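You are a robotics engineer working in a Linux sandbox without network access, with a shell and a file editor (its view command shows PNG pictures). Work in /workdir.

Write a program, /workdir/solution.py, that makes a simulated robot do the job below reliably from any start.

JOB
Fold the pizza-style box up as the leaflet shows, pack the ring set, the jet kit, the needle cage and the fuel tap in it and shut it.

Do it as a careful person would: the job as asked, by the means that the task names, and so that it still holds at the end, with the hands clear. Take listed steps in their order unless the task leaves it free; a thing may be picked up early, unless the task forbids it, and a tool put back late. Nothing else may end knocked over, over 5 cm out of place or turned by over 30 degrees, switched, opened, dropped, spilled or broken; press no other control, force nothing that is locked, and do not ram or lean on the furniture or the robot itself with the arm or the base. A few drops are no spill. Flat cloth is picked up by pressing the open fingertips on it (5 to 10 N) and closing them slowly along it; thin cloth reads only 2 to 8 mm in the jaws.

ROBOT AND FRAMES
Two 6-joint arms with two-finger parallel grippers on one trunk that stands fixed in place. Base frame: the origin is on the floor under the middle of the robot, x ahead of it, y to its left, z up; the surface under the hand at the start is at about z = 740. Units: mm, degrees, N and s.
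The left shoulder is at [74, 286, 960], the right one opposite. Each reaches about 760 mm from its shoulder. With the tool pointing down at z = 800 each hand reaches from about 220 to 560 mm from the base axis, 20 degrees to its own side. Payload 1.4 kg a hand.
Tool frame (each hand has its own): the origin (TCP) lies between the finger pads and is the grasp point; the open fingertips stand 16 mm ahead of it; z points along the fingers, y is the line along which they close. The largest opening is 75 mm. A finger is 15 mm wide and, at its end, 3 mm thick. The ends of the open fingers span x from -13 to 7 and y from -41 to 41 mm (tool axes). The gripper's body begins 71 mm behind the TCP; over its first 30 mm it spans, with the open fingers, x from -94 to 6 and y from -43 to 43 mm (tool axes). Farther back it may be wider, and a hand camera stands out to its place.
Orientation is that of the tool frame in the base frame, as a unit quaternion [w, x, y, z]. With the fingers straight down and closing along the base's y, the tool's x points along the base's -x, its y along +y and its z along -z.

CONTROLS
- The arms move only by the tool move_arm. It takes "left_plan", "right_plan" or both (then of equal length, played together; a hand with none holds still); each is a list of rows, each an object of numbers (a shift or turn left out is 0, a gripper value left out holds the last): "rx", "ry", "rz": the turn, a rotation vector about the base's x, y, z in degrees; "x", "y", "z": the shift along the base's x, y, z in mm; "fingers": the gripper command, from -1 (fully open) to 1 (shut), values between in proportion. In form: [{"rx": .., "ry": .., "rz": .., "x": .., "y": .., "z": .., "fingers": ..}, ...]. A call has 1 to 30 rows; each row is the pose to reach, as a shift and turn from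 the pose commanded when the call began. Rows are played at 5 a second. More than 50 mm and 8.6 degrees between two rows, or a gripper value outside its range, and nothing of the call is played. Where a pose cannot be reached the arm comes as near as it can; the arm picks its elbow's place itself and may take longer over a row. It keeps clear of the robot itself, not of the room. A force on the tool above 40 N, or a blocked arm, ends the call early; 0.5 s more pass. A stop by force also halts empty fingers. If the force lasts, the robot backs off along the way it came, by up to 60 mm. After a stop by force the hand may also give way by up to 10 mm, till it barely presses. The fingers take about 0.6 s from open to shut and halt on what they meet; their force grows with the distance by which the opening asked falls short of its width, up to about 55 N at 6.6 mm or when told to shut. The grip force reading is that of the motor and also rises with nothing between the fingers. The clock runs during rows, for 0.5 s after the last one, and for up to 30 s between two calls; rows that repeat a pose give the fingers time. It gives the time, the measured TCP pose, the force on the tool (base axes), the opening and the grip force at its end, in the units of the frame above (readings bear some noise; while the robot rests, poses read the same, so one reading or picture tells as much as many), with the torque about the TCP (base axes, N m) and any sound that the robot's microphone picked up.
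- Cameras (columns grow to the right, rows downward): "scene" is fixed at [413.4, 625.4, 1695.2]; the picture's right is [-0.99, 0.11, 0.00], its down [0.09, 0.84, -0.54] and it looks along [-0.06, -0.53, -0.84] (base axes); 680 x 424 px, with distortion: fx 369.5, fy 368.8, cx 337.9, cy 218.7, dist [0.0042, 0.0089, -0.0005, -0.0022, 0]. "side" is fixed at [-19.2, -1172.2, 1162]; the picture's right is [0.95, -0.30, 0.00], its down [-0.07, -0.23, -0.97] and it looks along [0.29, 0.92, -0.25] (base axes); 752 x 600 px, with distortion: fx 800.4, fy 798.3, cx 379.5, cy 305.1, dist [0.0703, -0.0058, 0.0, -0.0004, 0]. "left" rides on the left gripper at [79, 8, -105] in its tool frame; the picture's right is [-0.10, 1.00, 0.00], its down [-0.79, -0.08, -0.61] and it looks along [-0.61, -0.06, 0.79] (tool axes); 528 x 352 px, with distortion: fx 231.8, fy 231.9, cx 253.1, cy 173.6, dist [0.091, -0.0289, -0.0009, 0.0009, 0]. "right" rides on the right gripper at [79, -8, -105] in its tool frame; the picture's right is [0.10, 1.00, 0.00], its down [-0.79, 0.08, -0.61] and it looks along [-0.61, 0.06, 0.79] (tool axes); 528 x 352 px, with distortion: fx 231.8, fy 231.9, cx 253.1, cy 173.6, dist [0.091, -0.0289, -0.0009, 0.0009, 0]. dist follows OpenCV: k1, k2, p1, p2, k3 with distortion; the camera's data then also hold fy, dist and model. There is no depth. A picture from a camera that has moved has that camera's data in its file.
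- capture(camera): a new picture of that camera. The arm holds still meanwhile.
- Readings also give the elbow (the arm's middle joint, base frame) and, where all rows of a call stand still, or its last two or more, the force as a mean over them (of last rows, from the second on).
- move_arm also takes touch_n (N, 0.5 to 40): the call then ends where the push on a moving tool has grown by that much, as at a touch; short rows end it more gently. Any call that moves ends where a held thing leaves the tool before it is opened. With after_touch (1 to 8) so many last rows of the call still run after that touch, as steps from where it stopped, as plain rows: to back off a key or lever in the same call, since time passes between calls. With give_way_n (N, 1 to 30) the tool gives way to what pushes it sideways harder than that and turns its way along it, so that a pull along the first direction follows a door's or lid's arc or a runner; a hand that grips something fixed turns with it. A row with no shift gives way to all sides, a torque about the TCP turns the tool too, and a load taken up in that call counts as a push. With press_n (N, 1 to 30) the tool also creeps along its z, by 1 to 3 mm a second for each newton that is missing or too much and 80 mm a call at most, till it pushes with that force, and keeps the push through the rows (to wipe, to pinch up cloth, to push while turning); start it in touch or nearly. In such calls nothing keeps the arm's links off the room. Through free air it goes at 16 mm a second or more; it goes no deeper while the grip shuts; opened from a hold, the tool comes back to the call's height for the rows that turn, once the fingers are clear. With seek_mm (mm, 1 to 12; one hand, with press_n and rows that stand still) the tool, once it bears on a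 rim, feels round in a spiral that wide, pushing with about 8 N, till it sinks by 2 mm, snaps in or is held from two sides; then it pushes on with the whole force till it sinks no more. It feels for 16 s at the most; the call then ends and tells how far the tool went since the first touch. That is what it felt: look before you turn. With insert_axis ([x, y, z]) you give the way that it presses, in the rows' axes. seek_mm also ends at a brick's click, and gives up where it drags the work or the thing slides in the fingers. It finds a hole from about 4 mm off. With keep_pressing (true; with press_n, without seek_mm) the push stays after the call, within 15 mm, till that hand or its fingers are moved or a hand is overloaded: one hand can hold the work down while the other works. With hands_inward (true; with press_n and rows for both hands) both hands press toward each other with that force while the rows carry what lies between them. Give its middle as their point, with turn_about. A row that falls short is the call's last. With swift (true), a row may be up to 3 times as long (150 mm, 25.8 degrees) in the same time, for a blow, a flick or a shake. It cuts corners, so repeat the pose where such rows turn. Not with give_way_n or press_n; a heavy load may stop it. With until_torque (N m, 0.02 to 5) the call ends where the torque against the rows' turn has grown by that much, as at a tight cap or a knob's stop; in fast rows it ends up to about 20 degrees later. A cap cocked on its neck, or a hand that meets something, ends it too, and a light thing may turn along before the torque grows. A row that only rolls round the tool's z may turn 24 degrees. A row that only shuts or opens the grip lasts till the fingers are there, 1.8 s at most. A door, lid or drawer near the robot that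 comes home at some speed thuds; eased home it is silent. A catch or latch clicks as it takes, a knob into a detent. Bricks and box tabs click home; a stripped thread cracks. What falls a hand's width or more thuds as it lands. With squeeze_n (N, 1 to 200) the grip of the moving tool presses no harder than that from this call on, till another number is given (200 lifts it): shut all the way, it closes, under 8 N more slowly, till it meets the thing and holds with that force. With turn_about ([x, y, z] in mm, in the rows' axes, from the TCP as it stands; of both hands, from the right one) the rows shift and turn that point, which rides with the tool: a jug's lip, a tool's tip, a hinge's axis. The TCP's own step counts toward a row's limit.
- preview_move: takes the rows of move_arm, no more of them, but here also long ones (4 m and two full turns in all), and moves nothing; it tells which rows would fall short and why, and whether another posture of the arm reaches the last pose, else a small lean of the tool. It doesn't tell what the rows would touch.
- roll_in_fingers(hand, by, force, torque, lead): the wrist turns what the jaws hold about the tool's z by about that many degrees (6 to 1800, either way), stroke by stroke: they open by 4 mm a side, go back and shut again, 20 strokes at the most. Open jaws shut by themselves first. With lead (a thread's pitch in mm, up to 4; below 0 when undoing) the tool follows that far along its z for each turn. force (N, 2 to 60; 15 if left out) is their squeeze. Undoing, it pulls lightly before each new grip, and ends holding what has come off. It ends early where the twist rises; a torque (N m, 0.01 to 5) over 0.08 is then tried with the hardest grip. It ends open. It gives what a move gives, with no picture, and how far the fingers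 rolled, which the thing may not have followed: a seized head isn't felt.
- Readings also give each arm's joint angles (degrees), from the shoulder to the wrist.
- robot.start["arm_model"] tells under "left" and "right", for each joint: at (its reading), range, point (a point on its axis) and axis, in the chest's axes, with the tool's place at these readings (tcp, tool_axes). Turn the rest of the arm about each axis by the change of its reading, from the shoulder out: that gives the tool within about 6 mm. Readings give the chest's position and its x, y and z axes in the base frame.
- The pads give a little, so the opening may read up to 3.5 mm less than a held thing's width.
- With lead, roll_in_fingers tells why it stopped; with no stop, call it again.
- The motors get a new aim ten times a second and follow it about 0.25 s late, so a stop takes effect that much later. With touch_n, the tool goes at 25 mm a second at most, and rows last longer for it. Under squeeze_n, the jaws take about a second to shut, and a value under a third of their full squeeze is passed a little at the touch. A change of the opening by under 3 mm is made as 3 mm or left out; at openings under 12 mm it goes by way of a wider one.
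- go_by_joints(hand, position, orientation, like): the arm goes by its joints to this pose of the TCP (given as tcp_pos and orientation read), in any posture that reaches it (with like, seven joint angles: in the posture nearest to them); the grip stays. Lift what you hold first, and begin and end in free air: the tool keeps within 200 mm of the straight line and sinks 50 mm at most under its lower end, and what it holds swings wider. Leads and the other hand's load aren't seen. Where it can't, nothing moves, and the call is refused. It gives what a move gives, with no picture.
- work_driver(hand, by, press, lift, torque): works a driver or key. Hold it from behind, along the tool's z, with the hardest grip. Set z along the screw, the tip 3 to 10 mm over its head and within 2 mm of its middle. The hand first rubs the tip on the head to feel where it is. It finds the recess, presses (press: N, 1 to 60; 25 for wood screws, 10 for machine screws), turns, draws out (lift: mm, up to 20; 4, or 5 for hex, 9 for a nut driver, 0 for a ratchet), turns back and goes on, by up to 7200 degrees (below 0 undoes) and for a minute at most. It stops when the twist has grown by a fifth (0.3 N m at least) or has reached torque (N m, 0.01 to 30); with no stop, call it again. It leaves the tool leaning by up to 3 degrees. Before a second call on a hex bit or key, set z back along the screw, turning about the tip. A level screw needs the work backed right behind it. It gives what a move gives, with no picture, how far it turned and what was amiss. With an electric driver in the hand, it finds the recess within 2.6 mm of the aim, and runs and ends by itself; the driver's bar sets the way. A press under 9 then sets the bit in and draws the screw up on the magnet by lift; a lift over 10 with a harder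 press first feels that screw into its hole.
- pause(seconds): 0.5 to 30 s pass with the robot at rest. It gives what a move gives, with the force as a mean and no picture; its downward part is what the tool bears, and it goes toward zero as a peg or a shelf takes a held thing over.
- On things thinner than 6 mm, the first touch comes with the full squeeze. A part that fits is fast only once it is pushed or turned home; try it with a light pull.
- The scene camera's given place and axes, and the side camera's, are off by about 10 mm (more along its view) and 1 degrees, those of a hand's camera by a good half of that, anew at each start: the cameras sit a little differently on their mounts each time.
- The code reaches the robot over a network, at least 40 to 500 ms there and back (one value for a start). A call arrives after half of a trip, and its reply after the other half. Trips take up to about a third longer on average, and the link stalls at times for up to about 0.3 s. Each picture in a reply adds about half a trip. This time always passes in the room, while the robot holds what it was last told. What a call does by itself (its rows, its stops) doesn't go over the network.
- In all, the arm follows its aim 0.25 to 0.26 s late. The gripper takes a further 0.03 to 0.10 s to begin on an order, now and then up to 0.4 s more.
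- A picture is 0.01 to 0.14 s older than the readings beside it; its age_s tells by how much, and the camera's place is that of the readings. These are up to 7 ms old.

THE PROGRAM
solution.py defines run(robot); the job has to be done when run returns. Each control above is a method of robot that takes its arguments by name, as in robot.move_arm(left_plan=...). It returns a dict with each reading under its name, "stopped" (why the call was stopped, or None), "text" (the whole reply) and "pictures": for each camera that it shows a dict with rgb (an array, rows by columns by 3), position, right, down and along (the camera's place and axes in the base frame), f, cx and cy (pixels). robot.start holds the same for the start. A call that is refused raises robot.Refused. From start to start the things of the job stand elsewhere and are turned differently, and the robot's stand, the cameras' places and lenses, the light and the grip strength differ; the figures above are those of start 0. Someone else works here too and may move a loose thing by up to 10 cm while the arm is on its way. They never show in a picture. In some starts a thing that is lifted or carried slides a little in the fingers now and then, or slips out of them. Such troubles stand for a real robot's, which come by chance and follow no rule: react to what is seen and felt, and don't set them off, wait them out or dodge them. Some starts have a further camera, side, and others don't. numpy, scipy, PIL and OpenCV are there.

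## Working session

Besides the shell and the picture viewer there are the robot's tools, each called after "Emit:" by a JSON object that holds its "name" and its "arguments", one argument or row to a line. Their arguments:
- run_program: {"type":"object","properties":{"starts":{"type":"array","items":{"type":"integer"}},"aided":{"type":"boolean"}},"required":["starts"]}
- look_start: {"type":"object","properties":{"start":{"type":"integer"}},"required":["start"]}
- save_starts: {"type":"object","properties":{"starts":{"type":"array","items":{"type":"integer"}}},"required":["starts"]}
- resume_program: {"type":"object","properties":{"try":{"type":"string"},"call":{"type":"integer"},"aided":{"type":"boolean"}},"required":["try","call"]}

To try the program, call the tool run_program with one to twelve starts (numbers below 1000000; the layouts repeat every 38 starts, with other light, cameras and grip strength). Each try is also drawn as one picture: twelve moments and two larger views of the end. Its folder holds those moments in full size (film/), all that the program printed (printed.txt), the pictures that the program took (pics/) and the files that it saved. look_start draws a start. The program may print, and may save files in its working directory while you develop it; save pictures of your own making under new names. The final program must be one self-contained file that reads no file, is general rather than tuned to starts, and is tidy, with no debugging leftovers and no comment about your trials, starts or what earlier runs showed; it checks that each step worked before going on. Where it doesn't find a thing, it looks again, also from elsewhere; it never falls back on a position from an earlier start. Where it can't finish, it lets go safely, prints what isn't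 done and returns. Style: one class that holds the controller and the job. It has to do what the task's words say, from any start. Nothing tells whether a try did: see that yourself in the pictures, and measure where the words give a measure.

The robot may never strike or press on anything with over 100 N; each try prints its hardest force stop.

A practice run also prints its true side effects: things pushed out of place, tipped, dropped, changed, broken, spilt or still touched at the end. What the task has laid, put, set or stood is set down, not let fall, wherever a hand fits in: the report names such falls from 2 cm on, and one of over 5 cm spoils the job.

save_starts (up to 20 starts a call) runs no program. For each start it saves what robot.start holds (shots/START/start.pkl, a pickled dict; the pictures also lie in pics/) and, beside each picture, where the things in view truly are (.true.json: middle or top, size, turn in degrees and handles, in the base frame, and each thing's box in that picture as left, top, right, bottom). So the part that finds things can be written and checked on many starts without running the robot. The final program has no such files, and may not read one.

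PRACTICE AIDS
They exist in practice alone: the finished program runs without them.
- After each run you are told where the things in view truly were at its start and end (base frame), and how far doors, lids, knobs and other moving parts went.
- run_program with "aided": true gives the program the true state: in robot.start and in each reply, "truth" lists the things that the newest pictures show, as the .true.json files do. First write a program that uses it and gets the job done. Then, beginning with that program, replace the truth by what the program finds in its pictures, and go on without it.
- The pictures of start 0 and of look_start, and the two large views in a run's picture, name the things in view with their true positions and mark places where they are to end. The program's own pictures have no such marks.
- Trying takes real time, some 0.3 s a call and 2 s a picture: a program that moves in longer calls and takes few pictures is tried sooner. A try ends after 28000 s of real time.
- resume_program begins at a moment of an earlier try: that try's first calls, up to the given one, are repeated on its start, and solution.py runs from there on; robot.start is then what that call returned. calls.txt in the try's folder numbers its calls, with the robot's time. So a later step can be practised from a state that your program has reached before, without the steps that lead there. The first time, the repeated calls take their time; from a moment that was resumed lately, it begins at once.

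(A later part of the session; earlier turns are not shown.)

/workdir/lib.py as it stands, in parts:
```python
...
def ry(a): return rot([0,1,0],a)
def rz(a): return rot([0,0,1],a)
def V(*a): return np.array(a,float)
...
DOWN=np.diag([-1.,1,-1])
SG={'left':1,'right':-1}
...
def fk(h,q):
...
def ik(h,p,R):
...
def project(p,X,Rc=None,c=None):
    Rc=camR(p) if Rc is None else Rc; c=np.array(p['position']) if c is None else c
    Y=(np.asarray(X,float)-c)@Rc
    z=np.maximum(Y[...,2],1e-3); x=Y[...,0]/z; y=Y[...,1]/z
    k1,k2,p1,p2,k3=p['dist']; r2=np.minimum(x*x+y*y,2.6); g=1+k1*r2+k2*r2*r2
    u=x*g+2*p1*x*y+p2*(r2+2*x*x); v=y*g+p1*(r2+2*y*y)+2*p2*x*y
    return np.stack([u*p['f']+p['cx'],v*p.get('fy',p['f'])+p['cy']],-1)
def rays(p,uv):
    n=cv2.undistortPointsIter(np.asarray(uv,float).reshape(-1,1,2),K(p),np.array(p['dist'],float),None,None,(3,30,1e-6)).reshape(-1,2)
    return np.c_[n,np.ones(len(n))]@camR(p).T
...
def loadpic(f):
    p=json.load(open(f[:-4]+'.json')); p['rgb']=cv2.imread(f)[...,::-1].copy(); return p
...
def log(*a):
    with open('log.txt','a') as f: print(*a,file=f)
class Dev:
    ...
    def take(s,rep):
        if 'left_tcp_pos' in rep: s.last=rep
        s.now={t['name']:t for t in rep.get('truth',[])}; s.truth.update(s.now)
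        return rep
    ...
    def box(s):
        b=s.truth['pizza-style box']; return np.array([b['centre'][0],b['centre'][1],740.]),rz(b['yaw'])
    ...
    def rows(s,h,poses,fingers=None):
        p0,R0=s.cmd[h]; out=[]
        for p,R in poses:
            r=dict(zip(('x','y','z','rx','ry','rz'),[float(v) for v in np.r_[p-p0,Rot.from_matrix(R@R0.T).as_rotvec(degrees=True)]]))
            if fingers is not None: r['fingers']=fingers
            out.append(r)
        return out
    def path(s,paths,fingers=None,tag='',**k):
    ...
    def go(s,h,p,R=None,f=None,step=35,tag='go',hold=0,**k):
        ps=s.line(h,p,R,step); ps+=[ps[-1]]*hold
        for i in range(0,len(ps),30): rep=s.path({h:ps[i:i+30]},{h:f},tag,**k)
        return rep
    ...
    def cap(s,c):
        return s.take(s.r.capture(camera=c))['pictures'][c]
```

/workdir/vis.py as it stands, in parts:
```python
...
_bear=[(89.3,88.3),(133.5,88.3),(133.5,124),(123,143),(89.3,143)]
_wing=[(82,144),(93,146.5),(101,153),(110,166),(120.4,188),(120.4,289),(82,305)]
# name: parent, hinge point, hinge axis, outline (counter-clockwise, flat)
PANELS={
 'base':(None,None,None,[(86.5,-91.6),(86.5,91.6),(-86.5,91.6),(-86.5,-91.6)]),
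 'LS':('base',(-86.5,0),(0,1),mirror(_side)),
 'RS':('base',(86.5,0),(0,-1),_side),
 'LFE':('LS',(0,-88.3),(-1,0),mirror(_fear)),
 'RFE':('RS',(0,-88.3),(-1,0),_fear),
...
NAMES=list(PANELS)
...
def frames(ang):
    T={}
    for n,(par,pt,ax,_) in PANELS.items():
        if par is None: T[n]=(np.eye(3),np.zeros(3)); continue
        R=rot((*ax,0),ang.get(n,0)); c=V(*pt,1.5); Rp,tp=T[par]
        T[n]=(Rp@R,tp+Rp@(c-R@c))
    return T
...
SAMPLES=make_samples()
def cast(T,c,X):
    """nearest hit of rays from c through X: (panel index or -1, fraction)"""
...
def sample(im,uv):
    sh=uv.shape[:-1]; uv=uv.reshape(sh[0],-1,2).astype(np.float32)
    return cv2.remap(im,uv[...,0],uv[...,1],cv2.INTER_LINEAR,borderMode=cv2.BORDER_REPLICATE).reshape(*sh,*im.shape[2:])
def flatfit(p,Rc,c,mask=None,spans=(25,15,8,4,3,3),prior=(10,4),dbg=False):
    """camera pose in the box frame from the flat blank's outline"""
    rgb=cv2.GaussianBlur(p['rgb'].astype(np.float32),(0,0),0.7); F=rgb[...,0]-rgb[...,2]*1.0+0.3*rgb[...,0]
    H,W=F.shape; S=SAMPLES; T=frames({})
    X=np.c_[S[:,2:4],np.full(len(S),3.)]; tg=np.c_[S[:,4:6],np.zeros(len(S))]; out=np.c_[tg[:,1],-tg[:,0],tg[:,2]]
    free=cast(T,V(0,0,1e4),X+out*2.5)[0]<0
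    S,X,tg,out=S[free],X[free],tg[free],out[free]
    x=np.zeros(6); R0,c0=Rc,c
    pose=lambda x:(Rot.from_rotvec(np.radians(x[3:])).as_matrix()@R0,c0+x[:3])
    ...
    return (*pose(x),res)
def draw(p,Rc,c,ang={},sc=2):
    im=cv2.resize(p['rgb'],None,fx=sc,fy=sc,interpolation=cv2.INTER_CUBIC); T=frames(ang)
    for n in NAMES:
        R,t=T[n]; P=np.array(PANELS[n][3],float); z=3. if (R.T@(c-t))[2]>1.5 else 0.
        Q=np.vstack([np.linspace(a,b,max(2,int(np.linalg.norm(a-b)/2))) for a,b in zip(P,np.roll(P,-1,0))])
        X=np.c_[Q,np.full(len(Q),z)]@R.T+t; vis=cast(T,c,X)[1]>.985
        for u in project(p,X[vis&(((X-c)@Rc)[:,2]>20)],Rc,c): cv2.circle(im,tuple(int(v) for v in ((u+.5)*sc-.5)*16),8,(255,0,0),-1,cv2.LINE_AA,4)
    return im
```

View /workdir/v/m.png

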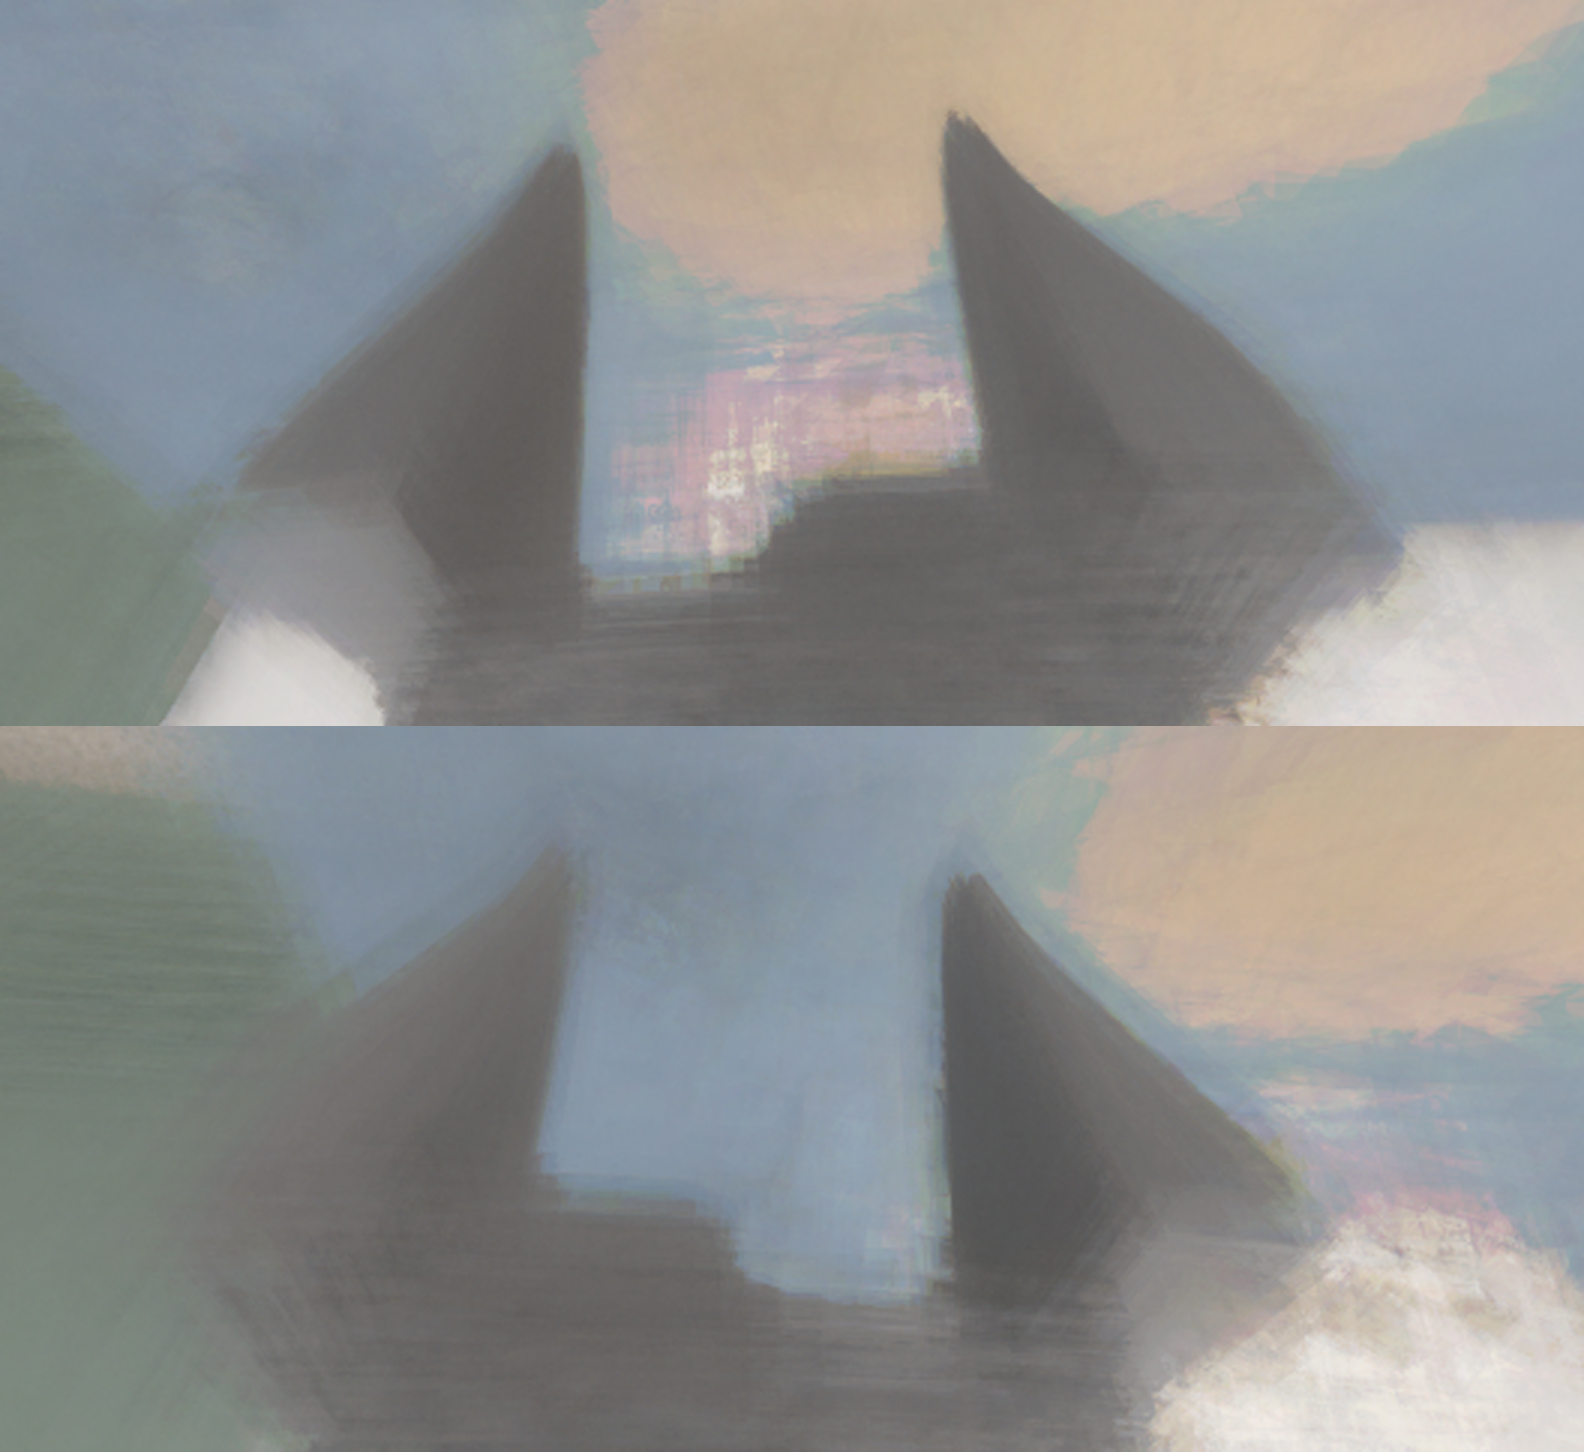

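```bash
cd /workdir; cat > t_fing2.py <<'EOF'
from vis import *
from scipy.optimize import least_squares
RC=np.array([[-0.098, 0.995, 0.0], [-0.786, -0.077, -0.613], [-0.61, -0.06, 0.79]]).T
p=loadpic('runs/005_start0/pics/000_left.png')
p=loadpic('runs/004_start0/pics/012_left.png')
g=cv2.resize(p['rgb'].astype(np.float32).mean(2),None,fx=4,fy=4,interpolation=cv2.INTER_CUBIC)
m=cv2.morphologyEx((g<135).astype(np.uint8),cv2.MORPH_OPEN,np.ones((9,9)))
n,lab=cv2.connectedComponents(m); m=(lab==lab[-5,1000]).astype(np.uint8)
C=max(cv2.findContours(m,cv2.RETR_EXTERNAL,cv2.CHAIN_APPROX_NONE)[0],key=len)[:,0]/4-.375
im=cv2.resize(p['rgb'][120:260,130:400],None,fx=5,fy=5,interpolation=cv2.INTER_CUBIC)
p=loadpic('runs/004_start0/pics/010_left.png')
g=cv2.resize(p['rgb'].astype(np.float32).mean(2),None,fx=4,fy=4,interpolation=cv2.INTER_CUBIC)
m=cv2.morphologyEx((g<140).astype(np.uint8),cv2.MORPH_OPEN,np.ones((5,5)))
n,lab=cv2.connectedComponents(m); m=(lab==lab[-5,1000]).astype(np.uint8)
C=max(cv2.findContours(m,cv2.RETR_EXTERNAL,cv2.CHAIN_APPROX_NONE)[0],key=len)[:,0]/4-.375
tips=[]
for side in (C[C[:,0]<255],C[C[:,0]>255]):
    t=side[side[:,1]<side[:,1].min()+.8].mean(0); tips.append(t)
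print(tips)
r=least_squares(lambda c:(project(p,np.array([[6,-39,16],[6,39,16]]),RC,c)-tips).ravel(),[79,8,-105]); c=r.x; print(c,r.fun)
q=dict(p,position=c,right=RC[:,0],down=RC[:,1],along=RC[:,2])
for sg,t in zip((-1,1),tips):
    side=C[(C[:,0]-255)*sg>0]
    for dv in (1,2,4,7,10,15,20,30,40,50,60,80,100):
        row=side[abs(side[:,1]-t[1]-dv)<.3]
        a,b=row[np.argmax(row[:,0]*sg)],row[np.argmin(row[:,0]*sg)]
        d=rays(q,[a,b]); A=c+d[0]*(6-c[0])/d[0,0]; Bb=c+d[1]*(sg*37.5-c[1])/d[1,1]
        print(sg,dv,'outer t,z',V(abs(A[1])-37.5,A[2]),'inner x,z',Bb[[0,2]])
EOF
python3 t_fing2.py
```

```text
[array([189.4, 154.5]), array([326.5, 142.9])]
[ 76.    4.9 -97.3] [ 0.  0. -0. -0.]
-1 1 outer t,z [ 3.2 15.1] inner x,z [ 5.3 15.7]
-1 2 outer t,z [ 3.3 14.3] inner x,z [ 4.4 15.9]
-1 4 outer t,z [ 3.6 12.1] inner x,z [ 3.2 15.7]
-1 7 outer t,z [4.1 9.4] inner x,z [ 1.  15.8]
-1 10 outer t,z [4.5 6.6] inner x,z [-1.  15.5]
-1 15 outer t,z [5.4 1.9] inner x,z [-4.7 15.4]
-1 20 outer t,z [ 6.1 -2.3] inner x,z [-6.9 13.4]
-1 30 outer t,z [  7.5 -10. ] inner x,z [-11.    8.9]
-1 40 outer t,z [ 10.1 -16.9] inner x,z [-15.1   4.5]
-1 50 outer t,z [ 12.6 -23. ] inner x,z [-18.4  -0.5]
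-1 60 outer t,z [ 15.1 -28.7] inner x,z [-22.1  -5. ]
-1 80 outer t,z [ 19.1 -38.5] inner x,z [-27.7 -14.7]
-1 100 outer t,z [ 22.6 -46.8] inner x,z [-33.7 -23.2]
1 1 outer t,z [ 2.8 14.4] inner x,z [ 4.8 16.9]
1 2 outer t,z [ 3.  13.3] inner x,z [ 4.3 17.3]
1 4 outer t,z [ 3.3 11.2] inner x,z [ 2.9 17.4]
1 7 outer t,z [4.  8.1] inner x,z [ 1.  17.3]
1 10 outer t,z [4.6 5.1] inner x,z [-1.  17.2]
1 15 outer t,z [5.4 0.3] inner x,z [-4.5 17.1]
1 20 outer t,z [ 6.2 -4.1] inner x,z [-7.  15.6]
1 30 outer t,z [  8.1 -12.3] inner x,z [-11.3  11.5]
1 40 outer t,z [ 11.3 -19.7] inner x,z [-14.9   6.6]
1 50 outer t,z [ 14.1 -26.3] inner x,z [-18.4   1.9]
1 60 outer t,z [ 16.5 -32.1] inner x,z [-21.8  -2.7]
1 80 outer t,z [ 20.8 -42.1] inner x,z [-27.3 -12.5]
1 100 outer t,z [ 23.5 -50.2] inner x,z [-32.6 -21.5]
```

```bash
cd /workdir; cat > solution.py <<'EOF'
import sys,pickle; sys.path.insert(0,'/workdir')
from lib import *
def run(robot):
    d=Dev(robot); o,B=d.box(); rng=np.random.default_rng(1); out=[]
    for h in SG:
        home=d.cmd[h]
        for P,R in (((20,-20,120),B@DOWN),((-40,-20,110),B@ry(-15)@rz(-SG[h]*70)@DOWN)):
            if h=='right': R=rz(20)@ry(-10)@R
            q0,m=ik(h,o+B@V(*P),R); log(h,q0,m)
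            d.go(h,*fk(h,q0)[:2],hold=2)
            q=q0.copy()
            for i in range(22):
                sc=rng.choice([.7,1.5,3.])
                q=q0+np.clip(q-q0+rng.normal(size=6)*sc*V(.6,.7,.8,1.3,1.5,2),-V(4,3,4,7,8,12),V(4,3,4,7,8,12))
                r1=d.go(h,*fk(h,q)[:2]); q1=r1[h+'_joint angles']
                r=d.take(robot.pause(seconds=.6)); p=d.cap(h)
                out.append(dict(h=h,cmd=q,q1=np.delete(q1,2),q=np.delete(r[h+'_joint angles'],2),pose=d.pose(h),pic=p,F=r[h+'_force'],T=r[h+'_torque'],w=r[h+'_width'],box=d.box()))
        d.go(h,home[0]+V(0,SG[h]*200,0),home[1])
    pickle.dump(out,open('ident.pkl','wb'))
EOF
python3 - <<'EOF'
s=open('/workdir/vis.py').read()
s=s.replace("(93,146.5),(101,153),(110,166),(120.4,188),(120.4,289)","(91,146.7),(100,153),(110,166),(122.5,188),(122.5,288.5)")
s=s[:s.index('def flatfit')]+'''
CAMR={'left':np.array([[-0.098,0.995,0],[-0.786,-0.077,-0.613],[-0.61,-0.06,0.79]]).T,'right':np.array([[0.098,0.995,0],[-0.786,0.077,-0.613],[-0.61,0.06,0.79]]).T}
for _h in CAMR:
    _u,_,_v=np.linalg.svd(CAMR[_h]); CAMR[_h]=_u@_v
FINGER=np.array([(6,23,-48.5),(6,20,-40),(6,15.8,-30.4),(6,10.7,-18.3),(6,7.8,-11),(6,6.1,-3.2),(6,3,15.5),(6,0,16.3),(-4.6,0,16.3),(-11,0,10.2),(-22,0,-3.8),(-33,0,-22)],float)
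def peak(g,k,L):
    j=np.argmax(g*np.exp(-.5*(k/L)**2),1); I=np.arange(len(j)); jj=np.clip(j,1,len(k)-2)
    a,b,c=g[I,jj-1],g[I,jj],g[I,jj+1]
    return k[jj]+(k[1]-k[0])*np.clip(.5*(a-c)/np.minimum(a-2*b+c,-1e-6),-1,1),np.where((j==jj)&(b>=a)&(b>=c),b,0)
def solve(f,x,sig,scale,w0=1,n=3):
    for it in range(n):
        r=f(x); J=np.stack([(f(x+e*.05)-r)/.05 for e in np.eye(len(x))],1)
        w=w0/(1+(r/scale)**2)/max(.5,scale)**2; P=np.diag(np.asarray(sig,float)**-2.)
        A=J.T@(J*w[:,None])+P
        x=x-np.linalg.solve(A,J.T@(w*r)+P@x)
    return x,f(x),A
def fingercal(p,h,w):
    """camera pose in the tool frame from the fingers' outline"""
    g=cv2.GaussianBlur(np.log(p['rgb'].astype(np.float32).max(2)+20),(0,0),.7)
    X=[];Tn=[];S=[]
    for sg in (-1,1):
        P=FINGER[2:-1]*[1,sg,1]+[0,sg*w/2,0]
        for a,b in zip(P,P[1:]):
            L=np.linalg.norm(b-a); k=max(3,int(L/2))
            for s in (np.arange(k)+.5)/k: X.append(a+(b-a)*s); Tn.append((b-a)/L); S.append(sg)
    X,Tn,S=np.array(X),np.array(Tn),np.array(S); c0=V(79,8*SG[h],-105)
    pose=lambda x:(Rot.from_rotvec(np.radians(x[3:])).as_matrix()@CAMR[h],c0+x[:3])
    def normals(x):
        u=project(p,X,*pose(x)); t=project(p,X+Tn,*pose(x))-u; t/=np.linalg.norm(t,axis=1,keepdims=True)
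        return u,np.c_[-t[:,1],t[:,0]]*S[:,None]
    G=np.array([np.r_[CAMR[h]@V(a,b,c),0,0,0] for a in np.arange(-12,12.1,1.5) for b in np.arange(-12,12.1,1.5) for c in np.arange(-12,12.1,4)])
    u,n=normals(np.zeros(6)); U=np.array([project(p,X,*pose(x)) for x in G])
    x=G[np.argmax(np.minimum(sample(g,U+2*n)-sample(g,U-2*n),.4).sum(1))]
    for L in (4,3,2):
        u,n=normals(x); k=np.arange(-L-1,L+1.1,.5); pr=np.exp(sample(g,u[:,None]+n[:,None]*k[None,:,None]))
        d,b=peak(pr[:,4:]-pr[:,:-4],k[2:-2],L); ok=b>6; tgt=u+n*d[:,None]
        x,r,A=solve(lambda x:((project(p,X[ok],*pose(x))-tgt[ok])*n[ok]).sum(1),x,[6,6,6,.3,.3,.3],.7)
    return (*pose(x),float((abs(r)<.8).sum()/len(X)))
def handmask(p,Rc,c,w):
    m=np.zeros(p['rgb'].shape[:2],np.uint8)
    for sg in (-1,1):
        P=np.vstack([FINGER,[(-58,0,-40),(6,24,-70),(6,0,-70)]])*[1,sg,1]+[0,sg*w/2,0]
        u=project(p,P,Rc,c).astype(np.int32)
        cv2.fillPoly(m,[u[[13,0,1,2,3,4,5,6,7,8,9,10,11,12,14]]],1)
    P=np.array([(6,-w/2-26,-68),(6,w/2+26,-68),(6,w/2+26,-85),(6,60,-100),(6,-60,-100),(6,-w/2-26,-85)])
    u=project(p,P,Rc,c); cv2.fillPoly(m,[u.astype(np.int32)],1)
    m[315:,60:470]=1
    return cv2.dilate(m,np.ones((7,7),np.uint8)).astype(np.float32)
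CREASES=np.array([(NAMES.index(n),*(V(*pt)+V(*ax)*s),*ax) for n,(par,pt,ax,P) in PANELS.items() if par and n not in('WT','IW')
   for lo,hi in [sorted((f(np.array([q for q in P if abs((V(*q)-pt)@V(-ax[1],ax[0]))<.1])@V(*ax)) for f in (min,max)))] for s in np.arange(lo+7,hi-6,9)])
def track(p,Rc,c,ang={},free={},mask=None,spans=(25,15,8,4,3,3),prior=(10,4),dbg=False):
    """camera pose in the box frame, and the free crease angles"""
    rgb=cv2.GaussianBlur(p['rgb'].astype(np.float32),(0,0),0.7); F=1.3*rgb[...,0]-rgb[...,2]; Lum=rgb[...,0]+rgb[...,1]
    H,W=F.shape; x=np.zeros(6+len(free)); R0,c0=Rc,c; sig=[prior[0]]*3+[prior[1]]*3+list(free.values())
    pose=lambda x:(Rot.from_rotvec(np.radians(x[3:6])).as_matrix()@R0,c0+x[:3])
    angles=lambda x:{**ang,**{n:ang.get(n,0)+v for n,v in zip(free,x[6:])}}
    def stack(x):
        T=frames(angles(x)); return T,np.array([T[n][0] for n in NAMES]),np.array([T[n][1] for n in NAMES])
    idx=np.r_[SAMPLES[:,0],CREASES[:,0]].astype(int); Q=np.r_[SAMPLES[:,2:4],CREASES[:,1:3]]; Tq=np.r_[SAMPLES[:,4:6],CREASES[:,3:5]]
    crease=np.arange(len(idx))>=len(SAMPLES)
    joined=cast(frames({}),V(0,0,1e4),np.c_[Q+np.c_[Tq[:,1],-Tq[:,0]]*2.5,np.full(len(Q),3.)])[0]
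    for L in spans:
        Rc,c=pose(x); T,RR,tt=stack(x); A_=angles(x)
        Rs,ts=RR[idx],tt[idx]; top=((c-ts)*Rs[:,:,2]).sum(1)>1.5
        loc=np.c_[Q,np.where(top,3.,0.)]
        X=np.einsum('nij,nj->ni',Rs,loc)+ts; tg=np.einsum('nij,nj->ni',Rs[:,:,:2],Tq); out=np.cross(tg,Rs[:,:,2])
        u=project(p,X,Rc,c); t=project(p,X+tg,Rc,c)-u; t/=np.linalg.norm(t,axis=1,keepdims=True)+1e-9
        n=np.c_[-t[:,1],t[:,0]]; sc=((project(p,X+out,Rc,c)-u)*n).sum(1); n*=np.sign(sc)[:,None]; sc=abs(sc)
        Y=(X-c)@Rc
        ok=(Y[:,2]>20)&((Y[:,0]**2+Y[:,1]**2)<2.2*Y[:,2]**2)&(u[:,0]>3)&(u[:,0]<W-4)&(u[:,1]>3)&(u[:,1]<H-4)&(sc>.12)
        ok&=cast(T,c,X-out*.5)[1]>.985
        beyond=cast(T,c,X+out*np.maximum(2.5,2/np.maximum(sc,.1))[:,None])[0]
        flat=np.array([abs(A_.get(nm,0))<12 for nm in NAMES])[idx]
        ok&=np.where(crease,flat&top&(L<=8),beyond<0)
        k=np.arange(-L-1,L+1.1,.5); pts=u[:,None]+n[:,None]*k[None,:,None]
        prof=sample(F,pts); g=prof[:,:-4]-prof[:,4:]
        seen=1 if mask is None else sample(mask,pts)[:,2:-2]<.5
        d,b=peak(g*seen,k[2:-2],L); good=b>12
        pc=pts[crease][:,2:-2]; o3=n[crease][:,None]*(3*sc[crease])[:,None,None]; ridge=0
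        for s in np.linspace(-4,4,5):
            q=pc+t[crease][:,None]*(s*p['f']/Y[crease,2])[:,None,None]
            mid=(sample(Lum,q)*2+sample(Lum,q+o3/3)+sample(Lum,q-o3/3))/4
            ridge=ridge+((sample(Lum,q+o3)+sample(Lum,q-o3))/2/(mid+1)-1)/5
        dc,bc=peak(ridge,k[2:-2],L); d[crease]=dc; good[crease]=(bc>.02)&(bc<.25)
        if mask is not None: good[crease]&=sample(mask,pts[crease]).max(1)<.5; ok&=sample(mask,u[:,None])[:,0]<.5
        expect=ok.copy(); ok&=good; tgt=u+n*d[:,None]
        def f(x):
            _,RR,tt=stack(x) if free else (0,RR0,tt0)
            return ((project(p,np.einsum('nij,nj->ni',RR[idx[ok]],loc[ok])+tt[idx[ok]],*pose(x))-tgt[ok])*n[ok]).sum(1)
        RR0,tt0=RR,tt
        x,r,A=solve(f,x,sig,L/5,np.where(crease[ok],.3,1))
    res=dict(n=int((abs(r)<1).sum()),of=int(expect.sum()),rms=float(np.median(abs(r))) if len(r) else 9,cov=np.linalg.inv(A),ang=angles(x))
    if dbg: res.update(idx=idx[ok],side=np.r_[SAMPLES[:,1],np.full(len(CREASES),99)][ok],tgt=tgt[ok],r=r,out=out[ok],X=X[ok])
    return (*pose(x),res)
'''+s[s.index('def draw'):]
open('/workdir/vis.py','w').write(s)
EOF
```

```text
(no output)
```

Emit:
{"name": "run_program", "arguments": {
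  "starts": [28],
  "aided": true
}}

```text
start 28: the program ran to its end; ended at 211 s after 270 calls; force stops 0; side effects: none; picture: runs/008_start28/film.png
truly, at the start (base frame, mm): pizza-style box middle [395.0, 23.0, 741.0], turned 34.0 degrees; ring set middle [308.0, -173.0, 749.0], turned 47.0 degrees; pizza-style box inside top [394.0, 24.0, 743.0], turned 34.0 degrees; jet kit middle [265.0, -308.0, 750.0], turned 24.0 degrees; needle cage middle [445.0, -413.0, 750.0], turned 78.0 degrees; fuel tap middle [383.0, -278.0, 750.0], turned 82.0 degrees; pizza-style box left side middle [303.0, -40.0, 741.0], turned to 0.0 degrees (shut 90.0, open 0.0); pizza-style box left back ear middle [238.0, 56.0, 741.0], turned to 0.0 degrees (shut 90.0, open 0.0); pizza-style box back wall middle [329.0, 119.0, 741.0], turned to -0.0 degrees (shut 90.0, open 0.0); pizza-style box left front ear middle [369.0, -137.0, 741.0], turned to -0.0 degrees (shut 90.0, open 0.0); pizza-style box left lid wing middle [182.0, 157.0, 741.0], turned to 0.0 degrees (shut 90.0, open 0.0); pizza-style box front wall middle [460.0, -74.0, 741.0], turned to -0.0 degrees (shut 90.0, open 0.0); pizza-style box lid middle [267.0, 211.0, 741.0], turned to 0.0 degrees (shut 90.0, open 0.0); pizza-style box wall top middle [476.0, -97.0, 741.0], turned to -0.0 degrees (shut 90.0, open 0.0); pizza-style box right side middle [487.0, 85.0, 741.0], turned to 0.0 degrees (shut 90.0, open 0.0); pizza-style box right back ear middle [422.0, 181.0, 741.0], turned to 0.0 degrees (shut 90.0, open 0.0)
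truly, at the end (base frame, mm): pizza-style box middle [395.0, 23.0, 741.0], turned 34.0 degrees; ring set middle [308.0, -173.0, 749.0], turned 47.0 degrees; pizza-style box inside top [394.0, 24.0, 743.0], turned 34.0 degrees; jet kit middle [265.0, -308.0, 750.0], turned 24.0 degrees; needle cage middle [445.0, -413.0, 750.0], turned 78.0 degrees; fuel tap middle [383.0, -278.0, 750.0], turned 82.0 degrees; pizza-style box lid middle [267.0, 211.0, 741.0], turned to 0.0 degrees (shut 90.0, open 0.0); pizza-style box left lid wing middle [182.0, 157.0, 741.0], turned to 0.0 degrees (shut 90.0, open 0.0); pizza-style box right lid wing middle [349.0, 270.0, 741.0], turned to 0.0 degrees (shut 90.0, open 0.0); pizza-style box back wall middle [329.0, 119.0, 741.0], turned to -0.0 degrees (shut 90.0, open 0.0); pizza-style box lid flap middle [208.0, 299.0, 741.0], turned to 0.0 degrees (shut 90.0, open 0.0); pizza-style box left back ear middle [238.0, 56.0, 741.0], turned to 0.0 degrees (shut 90.0, open 0.0); pizza-style box right back ear middle [422.0, 181.0, 741.0], turned to 0.0 degrees (shut 90.0, open 0.0); pizza-style box left side middle [303.0, -40.0, 741.0], turned to 0.0 degrees (shut 90.0, open 0.0); pizza-style box right side middle [487.0, 85.0, 741.0], turned to 0.0 degrees (shut 90.0, open 0.0); pizza-style box front wall middle [460.0, -74.0, 741.0], turned to -0.0 degrees (shut 90.0, open 0.0)
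truly, parts that move: pizza-style box left side turns from 90 (shut) to 0 (open) degrees: 0 at the start, 0 to 0 on the way, 0 at the end; pizza-style box left back ear turns from 90 (shut) to 0 (open) degrees: 0 at the start, 0 to 0 on the way, 0 at the end; pizza-style box back wall turns from 90 (shut) to 0 (open) degrees: -0 at the start, -0 to -0 on the way, -0 at the end; pizza-style box left front ear turns from 90 (shut) to 0 (open) degrees: -0 at the start, -0 to -0 on the way, -0 at the end; pizza-style box left lid wing turns from 90 (shut) to 0 (open) degrees: 0 at the start, 0 to 0 on the way, 0 at the end; pizza-style box front wall turns from 90 (shut) to 0 (open) degrees: -0 at the start, -0 to -0 on the way, -0 at the end; pizza-style box lid turns from 90 (shut) to 0 (open) degrees: 0 at the start, 0 to 0 on the way, 0 at the end; pizza-style box wall top turns from 90 (shut) to 0 (open) degrees: -0 at the start, -0 to -0 on the way, -0 at the end
```

```bash
cd /workdir; cat > t_id.py <<'EOF'
from vis import *
import pickle,time
import matplotlib
EOF
python3 -c "import matplotlib" ; cat > t_id.py <<'EOF'
from vis import *
import pickle,time
D=pickle.load(open('runs/008_start28/ident.pkl','rb')); rows=[]
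for h in SG:
    E=[e for e in D if e['h']==h]
    cal=[fingercal(e['pic'],h,e['w']) for e in E[::5]]
    print(h,np.round([c[1] for c in cal],1).tolist(),[round(c[2],2) for c in cal])
    Rt,ct,_=max(cal,key=lambda c:c[2]); t0=time.time()
    for e in E:
        p=e['pic']; o,B=e['box']; P,R=e['pose']
        Rc,c,res=track(p,B.T@R@Rt,B.T@(P+R@ct-o),mask=handmask(p,Rt,ct,e['w']))
        R2=B@Rc@Rt.T; P2=o+B@c-R2@ct
        rows.append(dict(h=h,cmd=e['cmd'],q=e['q'],q1=e['q1'],true=ik(h,P2,R2)[0],read=ik(h,P,R)[0],dp=P2-P,n=res['n'],of=res['of'],rms=res['rms'],F=e['F']))
    print((time.time()-t0)/len(E))
pickle.dump(rows,open('v/id.pkl','wb'))
for i in list(range(1,14))+list(range(23,33))+list(range(45,52)):
    r=rows[i]; print(r['h'][0],r['n'],'mv',r['q']-rows[i-1]['q'],'cmd-q',r['cmd']-r['q'],'true-read',r['true']-r['read'],r['dp'])
EOF
python3 t_id.py
```

```text
left [[75.4, 2.9, -99.0], [75.4, 2.9, -99.0], [75.4, 3.0, -99.0], [76.0, 2.6, -100.4], [75.4, 3.0, -99.0], [75.4, 3.0, -99.0], [75.3, 3.0, -99.1], [75.3, 2.9, -99.1], [75.4, 3.0, -99.1]] [0.85, 0.85, 0.88, 0.74, 0.87, 0.93, 0.78, 0.9, 0.88]
0.08454502712596547
right [[84.5, -12.9, -104.2], [84.4, -12.9, -104.2], [84.4, -12.8, -104.1], [84.4, -12.8, -104.3], [84.5, -12.8, -104.2], [84.4, -12.6, -104.2], [84.4, -12.7, -104.3], [84.3, -12.6, -104.4], [84.3, -12.5, -104.3]] [0.9, 0.93, 0.9, 0.9, 0.91, 0.94, 0.94, 0.93, 0.93]
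0.08506950465115634
l 143 mv [ 0.7  0.4 -0.4  0.6  1.1 -2.1] cmd-q [ 0.5  1.3 -0.6  0.4  0.6 -0.6] true-read [ 0.2 -0.9  1.9 -2.1  0.9  1.4] [ 2.7 -0.7 -1.8]
l 145 mv [-0.1  0.8  0.   0.  -0.7 -0.9] cmd-q [ 0.1  1.1 -0.5 -0.2 -0.4 -0.5] true-read [ 0.4 -1.3  2.5 -2.6  1.2  1.6] [ 1.8 -1.4 -2.1]
l 157 mv [ 0.1  0.   2.2  3.1 -8.3 -7.2] cmd-q [ 0.   0.6  0.4  0.6 -0.6 -0.7] true-read [ 0.5 -1.7  3.  -3.3  1.5  1.5] [ 1.7 -1.5 -3.1]
l 149 mv [-0.1  0.   0.1  1.9 -0.1  0. ] cmd-q [-0.   0.7  0.4  0.6 -0.5 -0.7] true-read [ 0.6 -1.2  2.1 -2.5  1.4  1.5] [ 1.7 -2.6 -2.4]
l 141 mv [ 1.9  0.   1.4 -0.5 -0.1  0. ] cmd-q [-0.1  1.3 -0.2  0.1 -0.4 -0.2] true-read [ 0.7 -1.2  1.9 -2.2  1.5  2. ] [ 1.  -2.6 -2.2]
l 146 mv [-0.8  0.1 -0.1 -1.3  0.   0.1] cmd-q [-0.4  0.5 -0.2 -0.5 -0.4 -0. ] true-read [ 0.8 -1.1  1.9 -2.2  1.4  1.4] [-0.1 -3.1 -2.4]
l 157 mv [ 0.  -0.1  0.1  0.6  0.1 -0.2] cmd-q [-0.4  0.1  0.4  0.7  0.2 -0.6] true-read [ 0.9 -1.   1.6 -2.2  1.4  1.8] [ 0.5 -4.3 -2.2]
l 157 mv [-0.3  0.1 -0.1  1.3  0.   0. ] cmd-q [-0.5  0.9 -0.7  0.5  0.2 -0.6] true-read [ 0.8 -1.3  2.1 -2.5  1.3  1.6] [ 0.1 -3.7 -2. ]
l 148 mv [-0.6  0.1 -0.1 -2.4 -0.1  0.1] cmd-q [-0.5  0.9  0.  -1.  -0.4  0.5] true-read [ 0.8 -1.3  2.2 -2.4  1.3  1.3] [-0.1 -2.9 -2. ]
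l 141 mv [ 0.   0.7 -1.5  0.   1.8  0. ] cmd-q [-0.3  1.  -0.5 -0.5  0.6 -0.4] true-read [ 0.8 -1.4  2.6 -2.7  1.3  1.4] [-0.2 -3.3 -2.2]
l 127 mv [-0.2  0.2 -0.1  0.2  0.  -0.1] cmd-q [-0.4  1.2 -0.2  0.1  0.2 -0.6] true-read [ 0.9 -1.3  2.3 -2.7  1.3  1.6] [ 0.1 -4.5 -2.1]
l 135 mv [-0.5  0.9  0.  -2.  -1.6  1.4] cmd-q [-0.3  0.8  0.  -1.  -0.6  0.7] true-read [ 0.8 -1.4  2.4 -2.5  1.5  1.4] [-0.3 -3.1 -2. ]
l 123 mv [ 0.6 -0.1  0.   0.6  1.1  5.3] cmd-q [ 0.3 -0.5  0.   0.1  0.4  0.6] true-read [ 0.5 -1.5  2.8 -3.   1.2  1.5] [ 1.6 -1.6 -2.7]
l 136 mv [ 0.8 -0.1 -0.4 -1.2 -0.1  3.5] cmd-q [ 0.3 -1.6 -1.  -0.5 -0.3  0.7] true-read [ 0.6 -0.3  0.7 -0.7  1.2  2. ] [-1.3 -2.3 -0.4]
l 147 mv [ 0.  -1.3  0.   0.   0.   0. ] cmd-q [ 0.4 -1.4 -1.   0.4 -0.6 -0.2] true-read [ 0.8 -0.   0.3 -0.6  1.5  2.3] [-1.6 -3.6 -0.8]
l 153 mv [ 0.2  0.   0.4  6.   0.1 -3.3] cmd-q [ 0.6  0.1  0.2  0.6  0.3 -0.4] true-read [ 0.5 -0.3  0.4 -0.9  0.9  2. ] [-0.3 -3.8 -0.2]
l 144 mv [ 0.2  0.   0.6  0.2 -6.6  4.1] cmd-q [ 0.2  0.3 -0.5  0.4 -0.6  0.5] true-read [ 0.6 -0.5  0.9 -1.2  1.2  2. ] [-0.6 -3.3 -0.6]
l 145 mv [-0.2  0.   0.9  0.   0.1  0.5] cmd-q [-0.1 -0.9 -0.7  0.4  0.4  0.4] true-read [ 0.9 -0.3  0.7 -1.1  1.2  2. ] [-1.9 -4.9 -1.4]
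l 145 mv [ 2.3  0.1 -2.9 -2.1  0.4 -8.2] cmd-q [ 0.1  0.8 -0.5 -0.5  0.4 -0.7] true-read [ 0.8 -0.   0.2 -0.7  1.4  2.2] [-1.5 -4.2 -0.8]
l 138 mv [ 0.   0.   0.   0.1 -2.  -0.1] cmd-q [ 0.1  0.6  0.2  0.3 -0.5 -0.5] true-read [ 0.8 -0.   0.2 -0.8  1.6  2.2] [-0.9 -4.1 -1.1]
l 136 mv [ 0.1  0.   0.  -0.7  3.3  5.2] cmd-q [ 0.   0.8  0.9 -1.1  0.3  0.3] true-read [ 0.7  0.1 -0.  -0.4  1.3  2.2] [-1.2 -3.9 -0.4]
l 135 mv [-0.3  0.2  0.   0.  -0.6  2.1] cmd-q [-0.1  0.8  0.5 -1.1 -0.4  0.8] true-read [ 1.  -0.4  0.7 -0.8  1.4  2. ] [-2.8 -4.4  0. ]
l 139 mv [-0.1  0.2 -0.1 -0.6 -1.   0.1] cmd-q [-0.3  1.1 -0.2 -1.  -0.7  0.3] true-read [ 1.1 -0.1  0.2 -0.6  1.6  2.2] [-2.9 -5.2 -0.5]
r 155 mv [ 0.1  0.   0.  -0.6  0.7  2.2] cmd-q [-0.  -0.9 -2.1 -0.2  0.7  0.3] true-read [ 1.6 -3.2  5.5 -5.6  0.1 -1.1] [-4.9 12.4  2.9]
r 155 mv [-0.1  0.  -0.6 -1.   0.5 -0.1] cmd-q [-0.5 -1.  -2.  -0.6  0.5 -0.5] true-read [ 1.7 -3.8  6.6 -6.3  0.2 -1.1] [-6.5 12.8  3.2]
r 159 mv [ 0.5 -0.1  0.   0.3  0.   3.4] cmd-q [ 0.3 -0.9 -1.7  1.  -0.2  0.4] true-read [ 1.3 -3.9  7.  -7.   0.  -1.3] [-3.5 10.7  2.2]
r 156 mv [-0.1  0.1 -0.3  0.1  0.  -1.5] cmd-q [ 0.1 -1.  -1.4 -0.4 -0.2 -0.4] true-read [ 1.4 -3.5  6.1 -6.2  0.2 -1.1] [-4.2 11.6  2.6]
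r 159 mv [ 0.2 -0.1  0.  -0.6 -0.2 -0.3] cmd-q [ 0.5 -0.9 -1.8 -0.6 -0.4 -0.4] true-read [ 1.3 -3.3  5.8 -5.8  0.3 -1.2] [-3.6 10.7  3. ]
r 151 mv [-0.8  0.1 -0.8  1.6  2.7  0. ] cmd-q [-0.4 -1.  -2.2  1.5  0.5 -0.3] true-read [ 1.7 -4.3  7.8 -7.4  0.  -1.2] [-6.4 12.9  1.8]
r 153 mv [ 0.1 -0.1  0.1  0.2  0.   4. ] cmd-q [-0.  -0.9 -1.6  1.2  0.5  0.5] true-read [ 1.4 -3.4  6.1 -6.2 -0.1 -1.3] [-4.2 12.3  2.1]Traceback (most recent call last):
  File "<string>", line 1, in <module>
    import matplotlib
ModuleNotFoundError: No module named 'matplotlib'
```

```bash
cd /workdir; cat > t_id2.py <<'EOF'
from vis import *
import pickle
def jac(h,q):
    p,R,_=fk(h,q); J=np.zeros((6,6))
    for j in range(6):
        p2,R2,_=fk(h,q+np.eye(6)[j]*.01); J[:3,j]=(p2-p)/1000/np.radians(.01); J[3:,j]=Rot.from_matrix(R2@R.T).as_rotvec()/np.radians(.01)
    return J
D=pickle.load(open('runs/008_start28/ident.pkl','rb'))
for k in range(4):
    E=D[k*22:k*22+22]; h=E[0]['h']
    e=np.array([x['cmd']-ik(h,*x['pose'])[0] for x in E]); tau=np.array([-jac(h,x['q']).T@np.r_[x['F'],x['T']] for x in E])
    mv=np.diff([x['q'] for x in E],axis=0,prepend=[E[0]['q']])
    print(h,E[0]['q'],'late motion',np.abs([x['q']-x['q1'] for x in E]).max(0))
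    for j in range(6):
        a,b=np.polyfit(np.radians(e[:,j]),tau[:,j],1); s=np.std(tau[:,j]-a*np.radians(e[:,j])-b)
        P,N=e[mv[:,j]>.25,j],e[mv[:,j]<-.25,j]
        print('  J%d kp %.0f off %.2f res %.2f | err up %.2f+-%.2f down %.2f+-%.2f | tau up %.2f down %.2f'%(j+1,a,b,s,P.mean(),P.std(),N.mean(),N.std(),tau[mv[:,j]>.25,j].mean(),tau[mv[:,j]<-.25,j].mean()))
EOF
python3 t_id2.py 2>/dev/null
```

```text
left [32.9 49.8 58.8 71.  90.5 65.7] late motion [0.4 0.1 0.5 0.6 0.5 0.6]
  J1 kp 53 off -0.11 res 0.43 | err up 0.25+-0.17 down -0.31+-0.11 | tau up 0.17 down -0.42
  J2 kp -8 off -0.07 res 0.87 | err up 1.03+-0.23 down -1.54+-0.00 | tau up -0.80 down 0.84
  J3 kp 95 off -0.40 res 1.24 | err up 0.60+-0.65 down -0.58+-0.16 | tau up 1.04 down -2.37
  J4 kp -2 off -0.35 res 1.33 | err up 0.49+-0.19 down -0.83+-0.44 | tau up -0.59 down -0.36
  J5 kp 2 off 0.04 res 0.14 | err up 0.46+-0.14 down -0.55+-0.08 | tau up 0.04 down 0.00
  J6 kp 8 off 0.04 res 0.22 | err up 0.66+-0.07 down -0.59+-0.10 | tau up 0.09 down -0.13
left [ 50.1  52.7  58.3  68.7 105.7   7. ] late motion [0.2 0.2 0.6 1.3 0.9 1.6]
  J1 kp 14 off -0.03 res 0.27 | err up 0.18+-0.10 down -0.21+-0.08 | tau up 0.25 down 0.07
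  J2 kp -5 off -0.17 res 0.86 | err up nan+-nan down -1.49+-0.00 | tau up nan down -0.59
  J3 kp 41 off 0.07 res 1.59 | err up 0.05+-0.54 down -0.23+-0.31 | tau up 2.18 down -1.44
  J4 kp 78 off 0.66 res 1.23 | err up 0.33+-0.42 down -0.89+-0.24 | tau up 0.65 down -0.80
  J5 kp 3 off 0.02 res 0.10 | err up 0.41+-0.05 down -0.53+-0.10 | tau up -0.02 down -0.07
  J6 kp 8 off -0.00 res 0.05 | err up 0.59+-0.17 down -0.58+-0.09 | tau up 0.07 down -0.06
right [42.6 52.4 53.5 61.3 97.8 -9.9] late motion [0.3 0.1 0.5 1.1 0.8 1.2]
  J1 kp 35 off 0.03 res 0.31 | err up 0.20+-0.18 down -0.26+-0.11 | tau up 0.30 down -0.28
  J2 kp 43 off -0.43 res 1.15 | err up -0.27+-0.00 down -0.89+-0.00 | tau up -1.03 down 1.79
  J3 kp 77 off 0.42 res 0.95 | err up 0.47+-0.53 down -0.99+-0.83 | tau up 2.17 down -1.32
  J4 kp -20 off -0.25 res 1.10 | err up 0.80+-0.31 down -0.63+-0.24 | tau up -1.06 down 0.26
  J5 kp 8 off 0.06 res 0.12 | err up 0.56+-0.12 down -0.68+-0.09 | tau up 0.21 down -0.07
  J6 kp 7 off -0.01 res 0.04 | err up 0.40+-0.13 down -0.52+-0.13 | tau up 0.05 down -0.07
right [ 49.5  23.3 113.5  21.9  93.8 -76.5] late motion [0.1 0.3 0.4 1.3 1.  1.5]
  J1 kp 57 off -0.06 res 0.32 | err up 0.36+-0.04 down -0.22+-0.09 | tau up 0.37 down -0.37
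  J2 kp 12 off -0.03 res 0.70 | err up 1.02+-0.09 down -1.58+-0.21 | tau up 0.64 down -0.50
  J3 kp 99 off -0.03 res 0.69 | err up 0.69+-0.18 down -0.90+-0.11 | tau up 0.67 down -2.14
  J4 kp -12 off -0.13 res 0.89 | err up 0.84+-0.26 down -0.77+-0.17 | tau up -0.39 down -0.01
  J5 kp 4 off -0.04 res 0.16 | err up 0.59+-0.26 down -0.51+-0.07 | tau up 0.04 down -0.06
  J6 kp 10 off -0.01 res 0.17 | err up 0.42+-0.08 down -0.51+-0.15 | tau up 0.03 down -0.15
```

```bash
cd /workdir; cat > t_id3.py <<'EOF'
from vis import *
exec(open('t_id2.py').read().split("D=pickle")[0])
rows=[json.loads(l) for r in ('006_start3','007_start7','005_start0') for l in open(f'runs/{r}/joints.txt')]
rows=[r for r in rows if r[1] in('slide','up','go') and np.abs(V(*r[2])-r[3]).max()<12]
rows=rows[:50]
e=np.radians([V(*r[2])-r[3] for r in rows]); 
for name,tau in (('full',np.array([-jac(r[0],V(*r[3])).T@np.r_[r[4],r[5]] for r in rows])),('F only',np.array([-jac(r[0],V(*r[3]))[:3].T@np.r_[r[4]] for r in rows]))):
  for j in range(6):
    a,b=np.polyfit(e[:,j],tau[:,j],1); print(name,j+1,round(a,1),round(b,2),np.std(tau[:,j]-a*e[:,j]-b).round(2),np.std(tau[:,j]).round(2))
for r in rows[8:22]: print(V(*r[2])-r[3],r[4],r[5],np.round(-jac(r[0],V(*r[3])).T@np.r_[r[4],r[5]],2).tolist())
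EOF
python3 t_id3.py 2>/dev/null
```

```text
full 1 58.2 -0.04 0.43 1.04
full 2 39.4 -0.39 0.91 1.5
full 3 55.7 -0.15 0.66 1.14
full 4 11.6 -0.42 0.8 0.87
full 5 10.8 0.21 0.33 0.51
full 6 3.7 -0.13 0.17 0.18
F only 1 56.1 -0.1 0.42 1.0
F only 2 41.2 -0.4 0.93 1.56
F only 3 58.1 -0.12 0.67 1.18
F only 4 9.5 -0.45 0.81 0.86
F only 5 10.3 0.25 0.48 0.6
F only 6 2.9 -0.11 0.17 0.18
[-1.3  1.8 -0.7 -1.1 -0.1 -1.4] [-7.6, 4.0, 5.9] [0.06, -0.35, 0.07] [-0.87, 0.36, -2.16, -1.78, -0.01, -0.28]
[-2.1  1.9 -0.7 -2.   0.6 -1.7] [-10.4, 1.6, 6.7] [0.12, -0.63, 0.02] [-2.1, 0.8, -1.76, -1.61, 0.26, -0.39]
[-2.8  2.2 -1.  -2.7  1.5 -2. ] [-12.3, 0.7, 8.8] [0.17, -0.73, -0.09] [-2.85, 1.37, -1.6, -1.76, 0.39, -0.36]
[-2.6  1.4 -0.9 -2.   1.7 -1.9] [-11.4, -1.0, 5.6] [0.16, -0.71, -0.05] [-2.98, 0.8, -1.26, -1.22, 0.62, -0.41]
[-2.6  0.6 -0.9 -1.4  1.9 -1.7] [-9.5, -1.2, 3.8] [0.19, -0.67, -0.12] [-2.64, 0.47, -1.05, -0.93, 0.5, -0.28]
[-2.6  0.  -1.  -0.8  2.2 -1.6] [-8.2, -1.8, 1.0] [0.15, -0.65, -0.12] [-2.47, -0.1, -0.92, -0.53, 0.57, -0.27]
[-2.7 -0.7 -1.2 -0.1  2.6 -1.5] [-8.6, -4.0, -2.1] [0.19, -0.63, -0.14] [-3.07, -0.76, -0.76, -0.1, 0.97, -0.31]
[-2.5 -1.2 -1.3  0.3  3.4 -1.3] [-8.1, -3.7, -2.8] [0.13, -0.47, -0.17] [-2.9, -1.01, -0.91, -0.12, 1.08, -0.26]
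[-2.2 -1.6 -1.4  0.5  4.5 -1.3] [-7.3, -4.0, -5.2] [0.07, -0.35, -0.13] [-2.74, -1.63, -1.02, 0.09, 1.24, -0.29]
[-2.  -2.1 -1.7  0.6  5.2 -1.6] [-7.1, -3.2, -6.2] [0.03, -0.16, -0.02] [-2.38, -2.12, -1.49, -0.09, 1.35, -0.37]
[-1.8 -2.4 -2.   0.4  5.7 -1.8] [-7.5, -3.3, -8.7] [0.02, -0.12, 0.0] [-2.45, -2.92, -1.95, -0.05, 1.54, -0.42]
[-2.  -2.9 -2.4  0.5  6.2 -2.2] [-7.2, -2.4, -10.6] [0.01, -0.12, 0.02] [-2.15, -3.58, -2.45, -0.08, 1.49, -0.43]
[-2.1 -3.1 -2.7  0.3  6.5 -2.4] [-7.6, -2.8, -10.7] [0.02, -0.15, 0.06] [-2.27, -3.58, -2.44, -0.04, 1.55, -0.49]
[-0.9 -1.6 -2.   0.5  1.9 -0.9] [-1.8, 0.9, -5.2] [0.06, 0.21, 0.05] [-0.11, -2.12, -1.74, -0.44, 0.52, -0.13]
```

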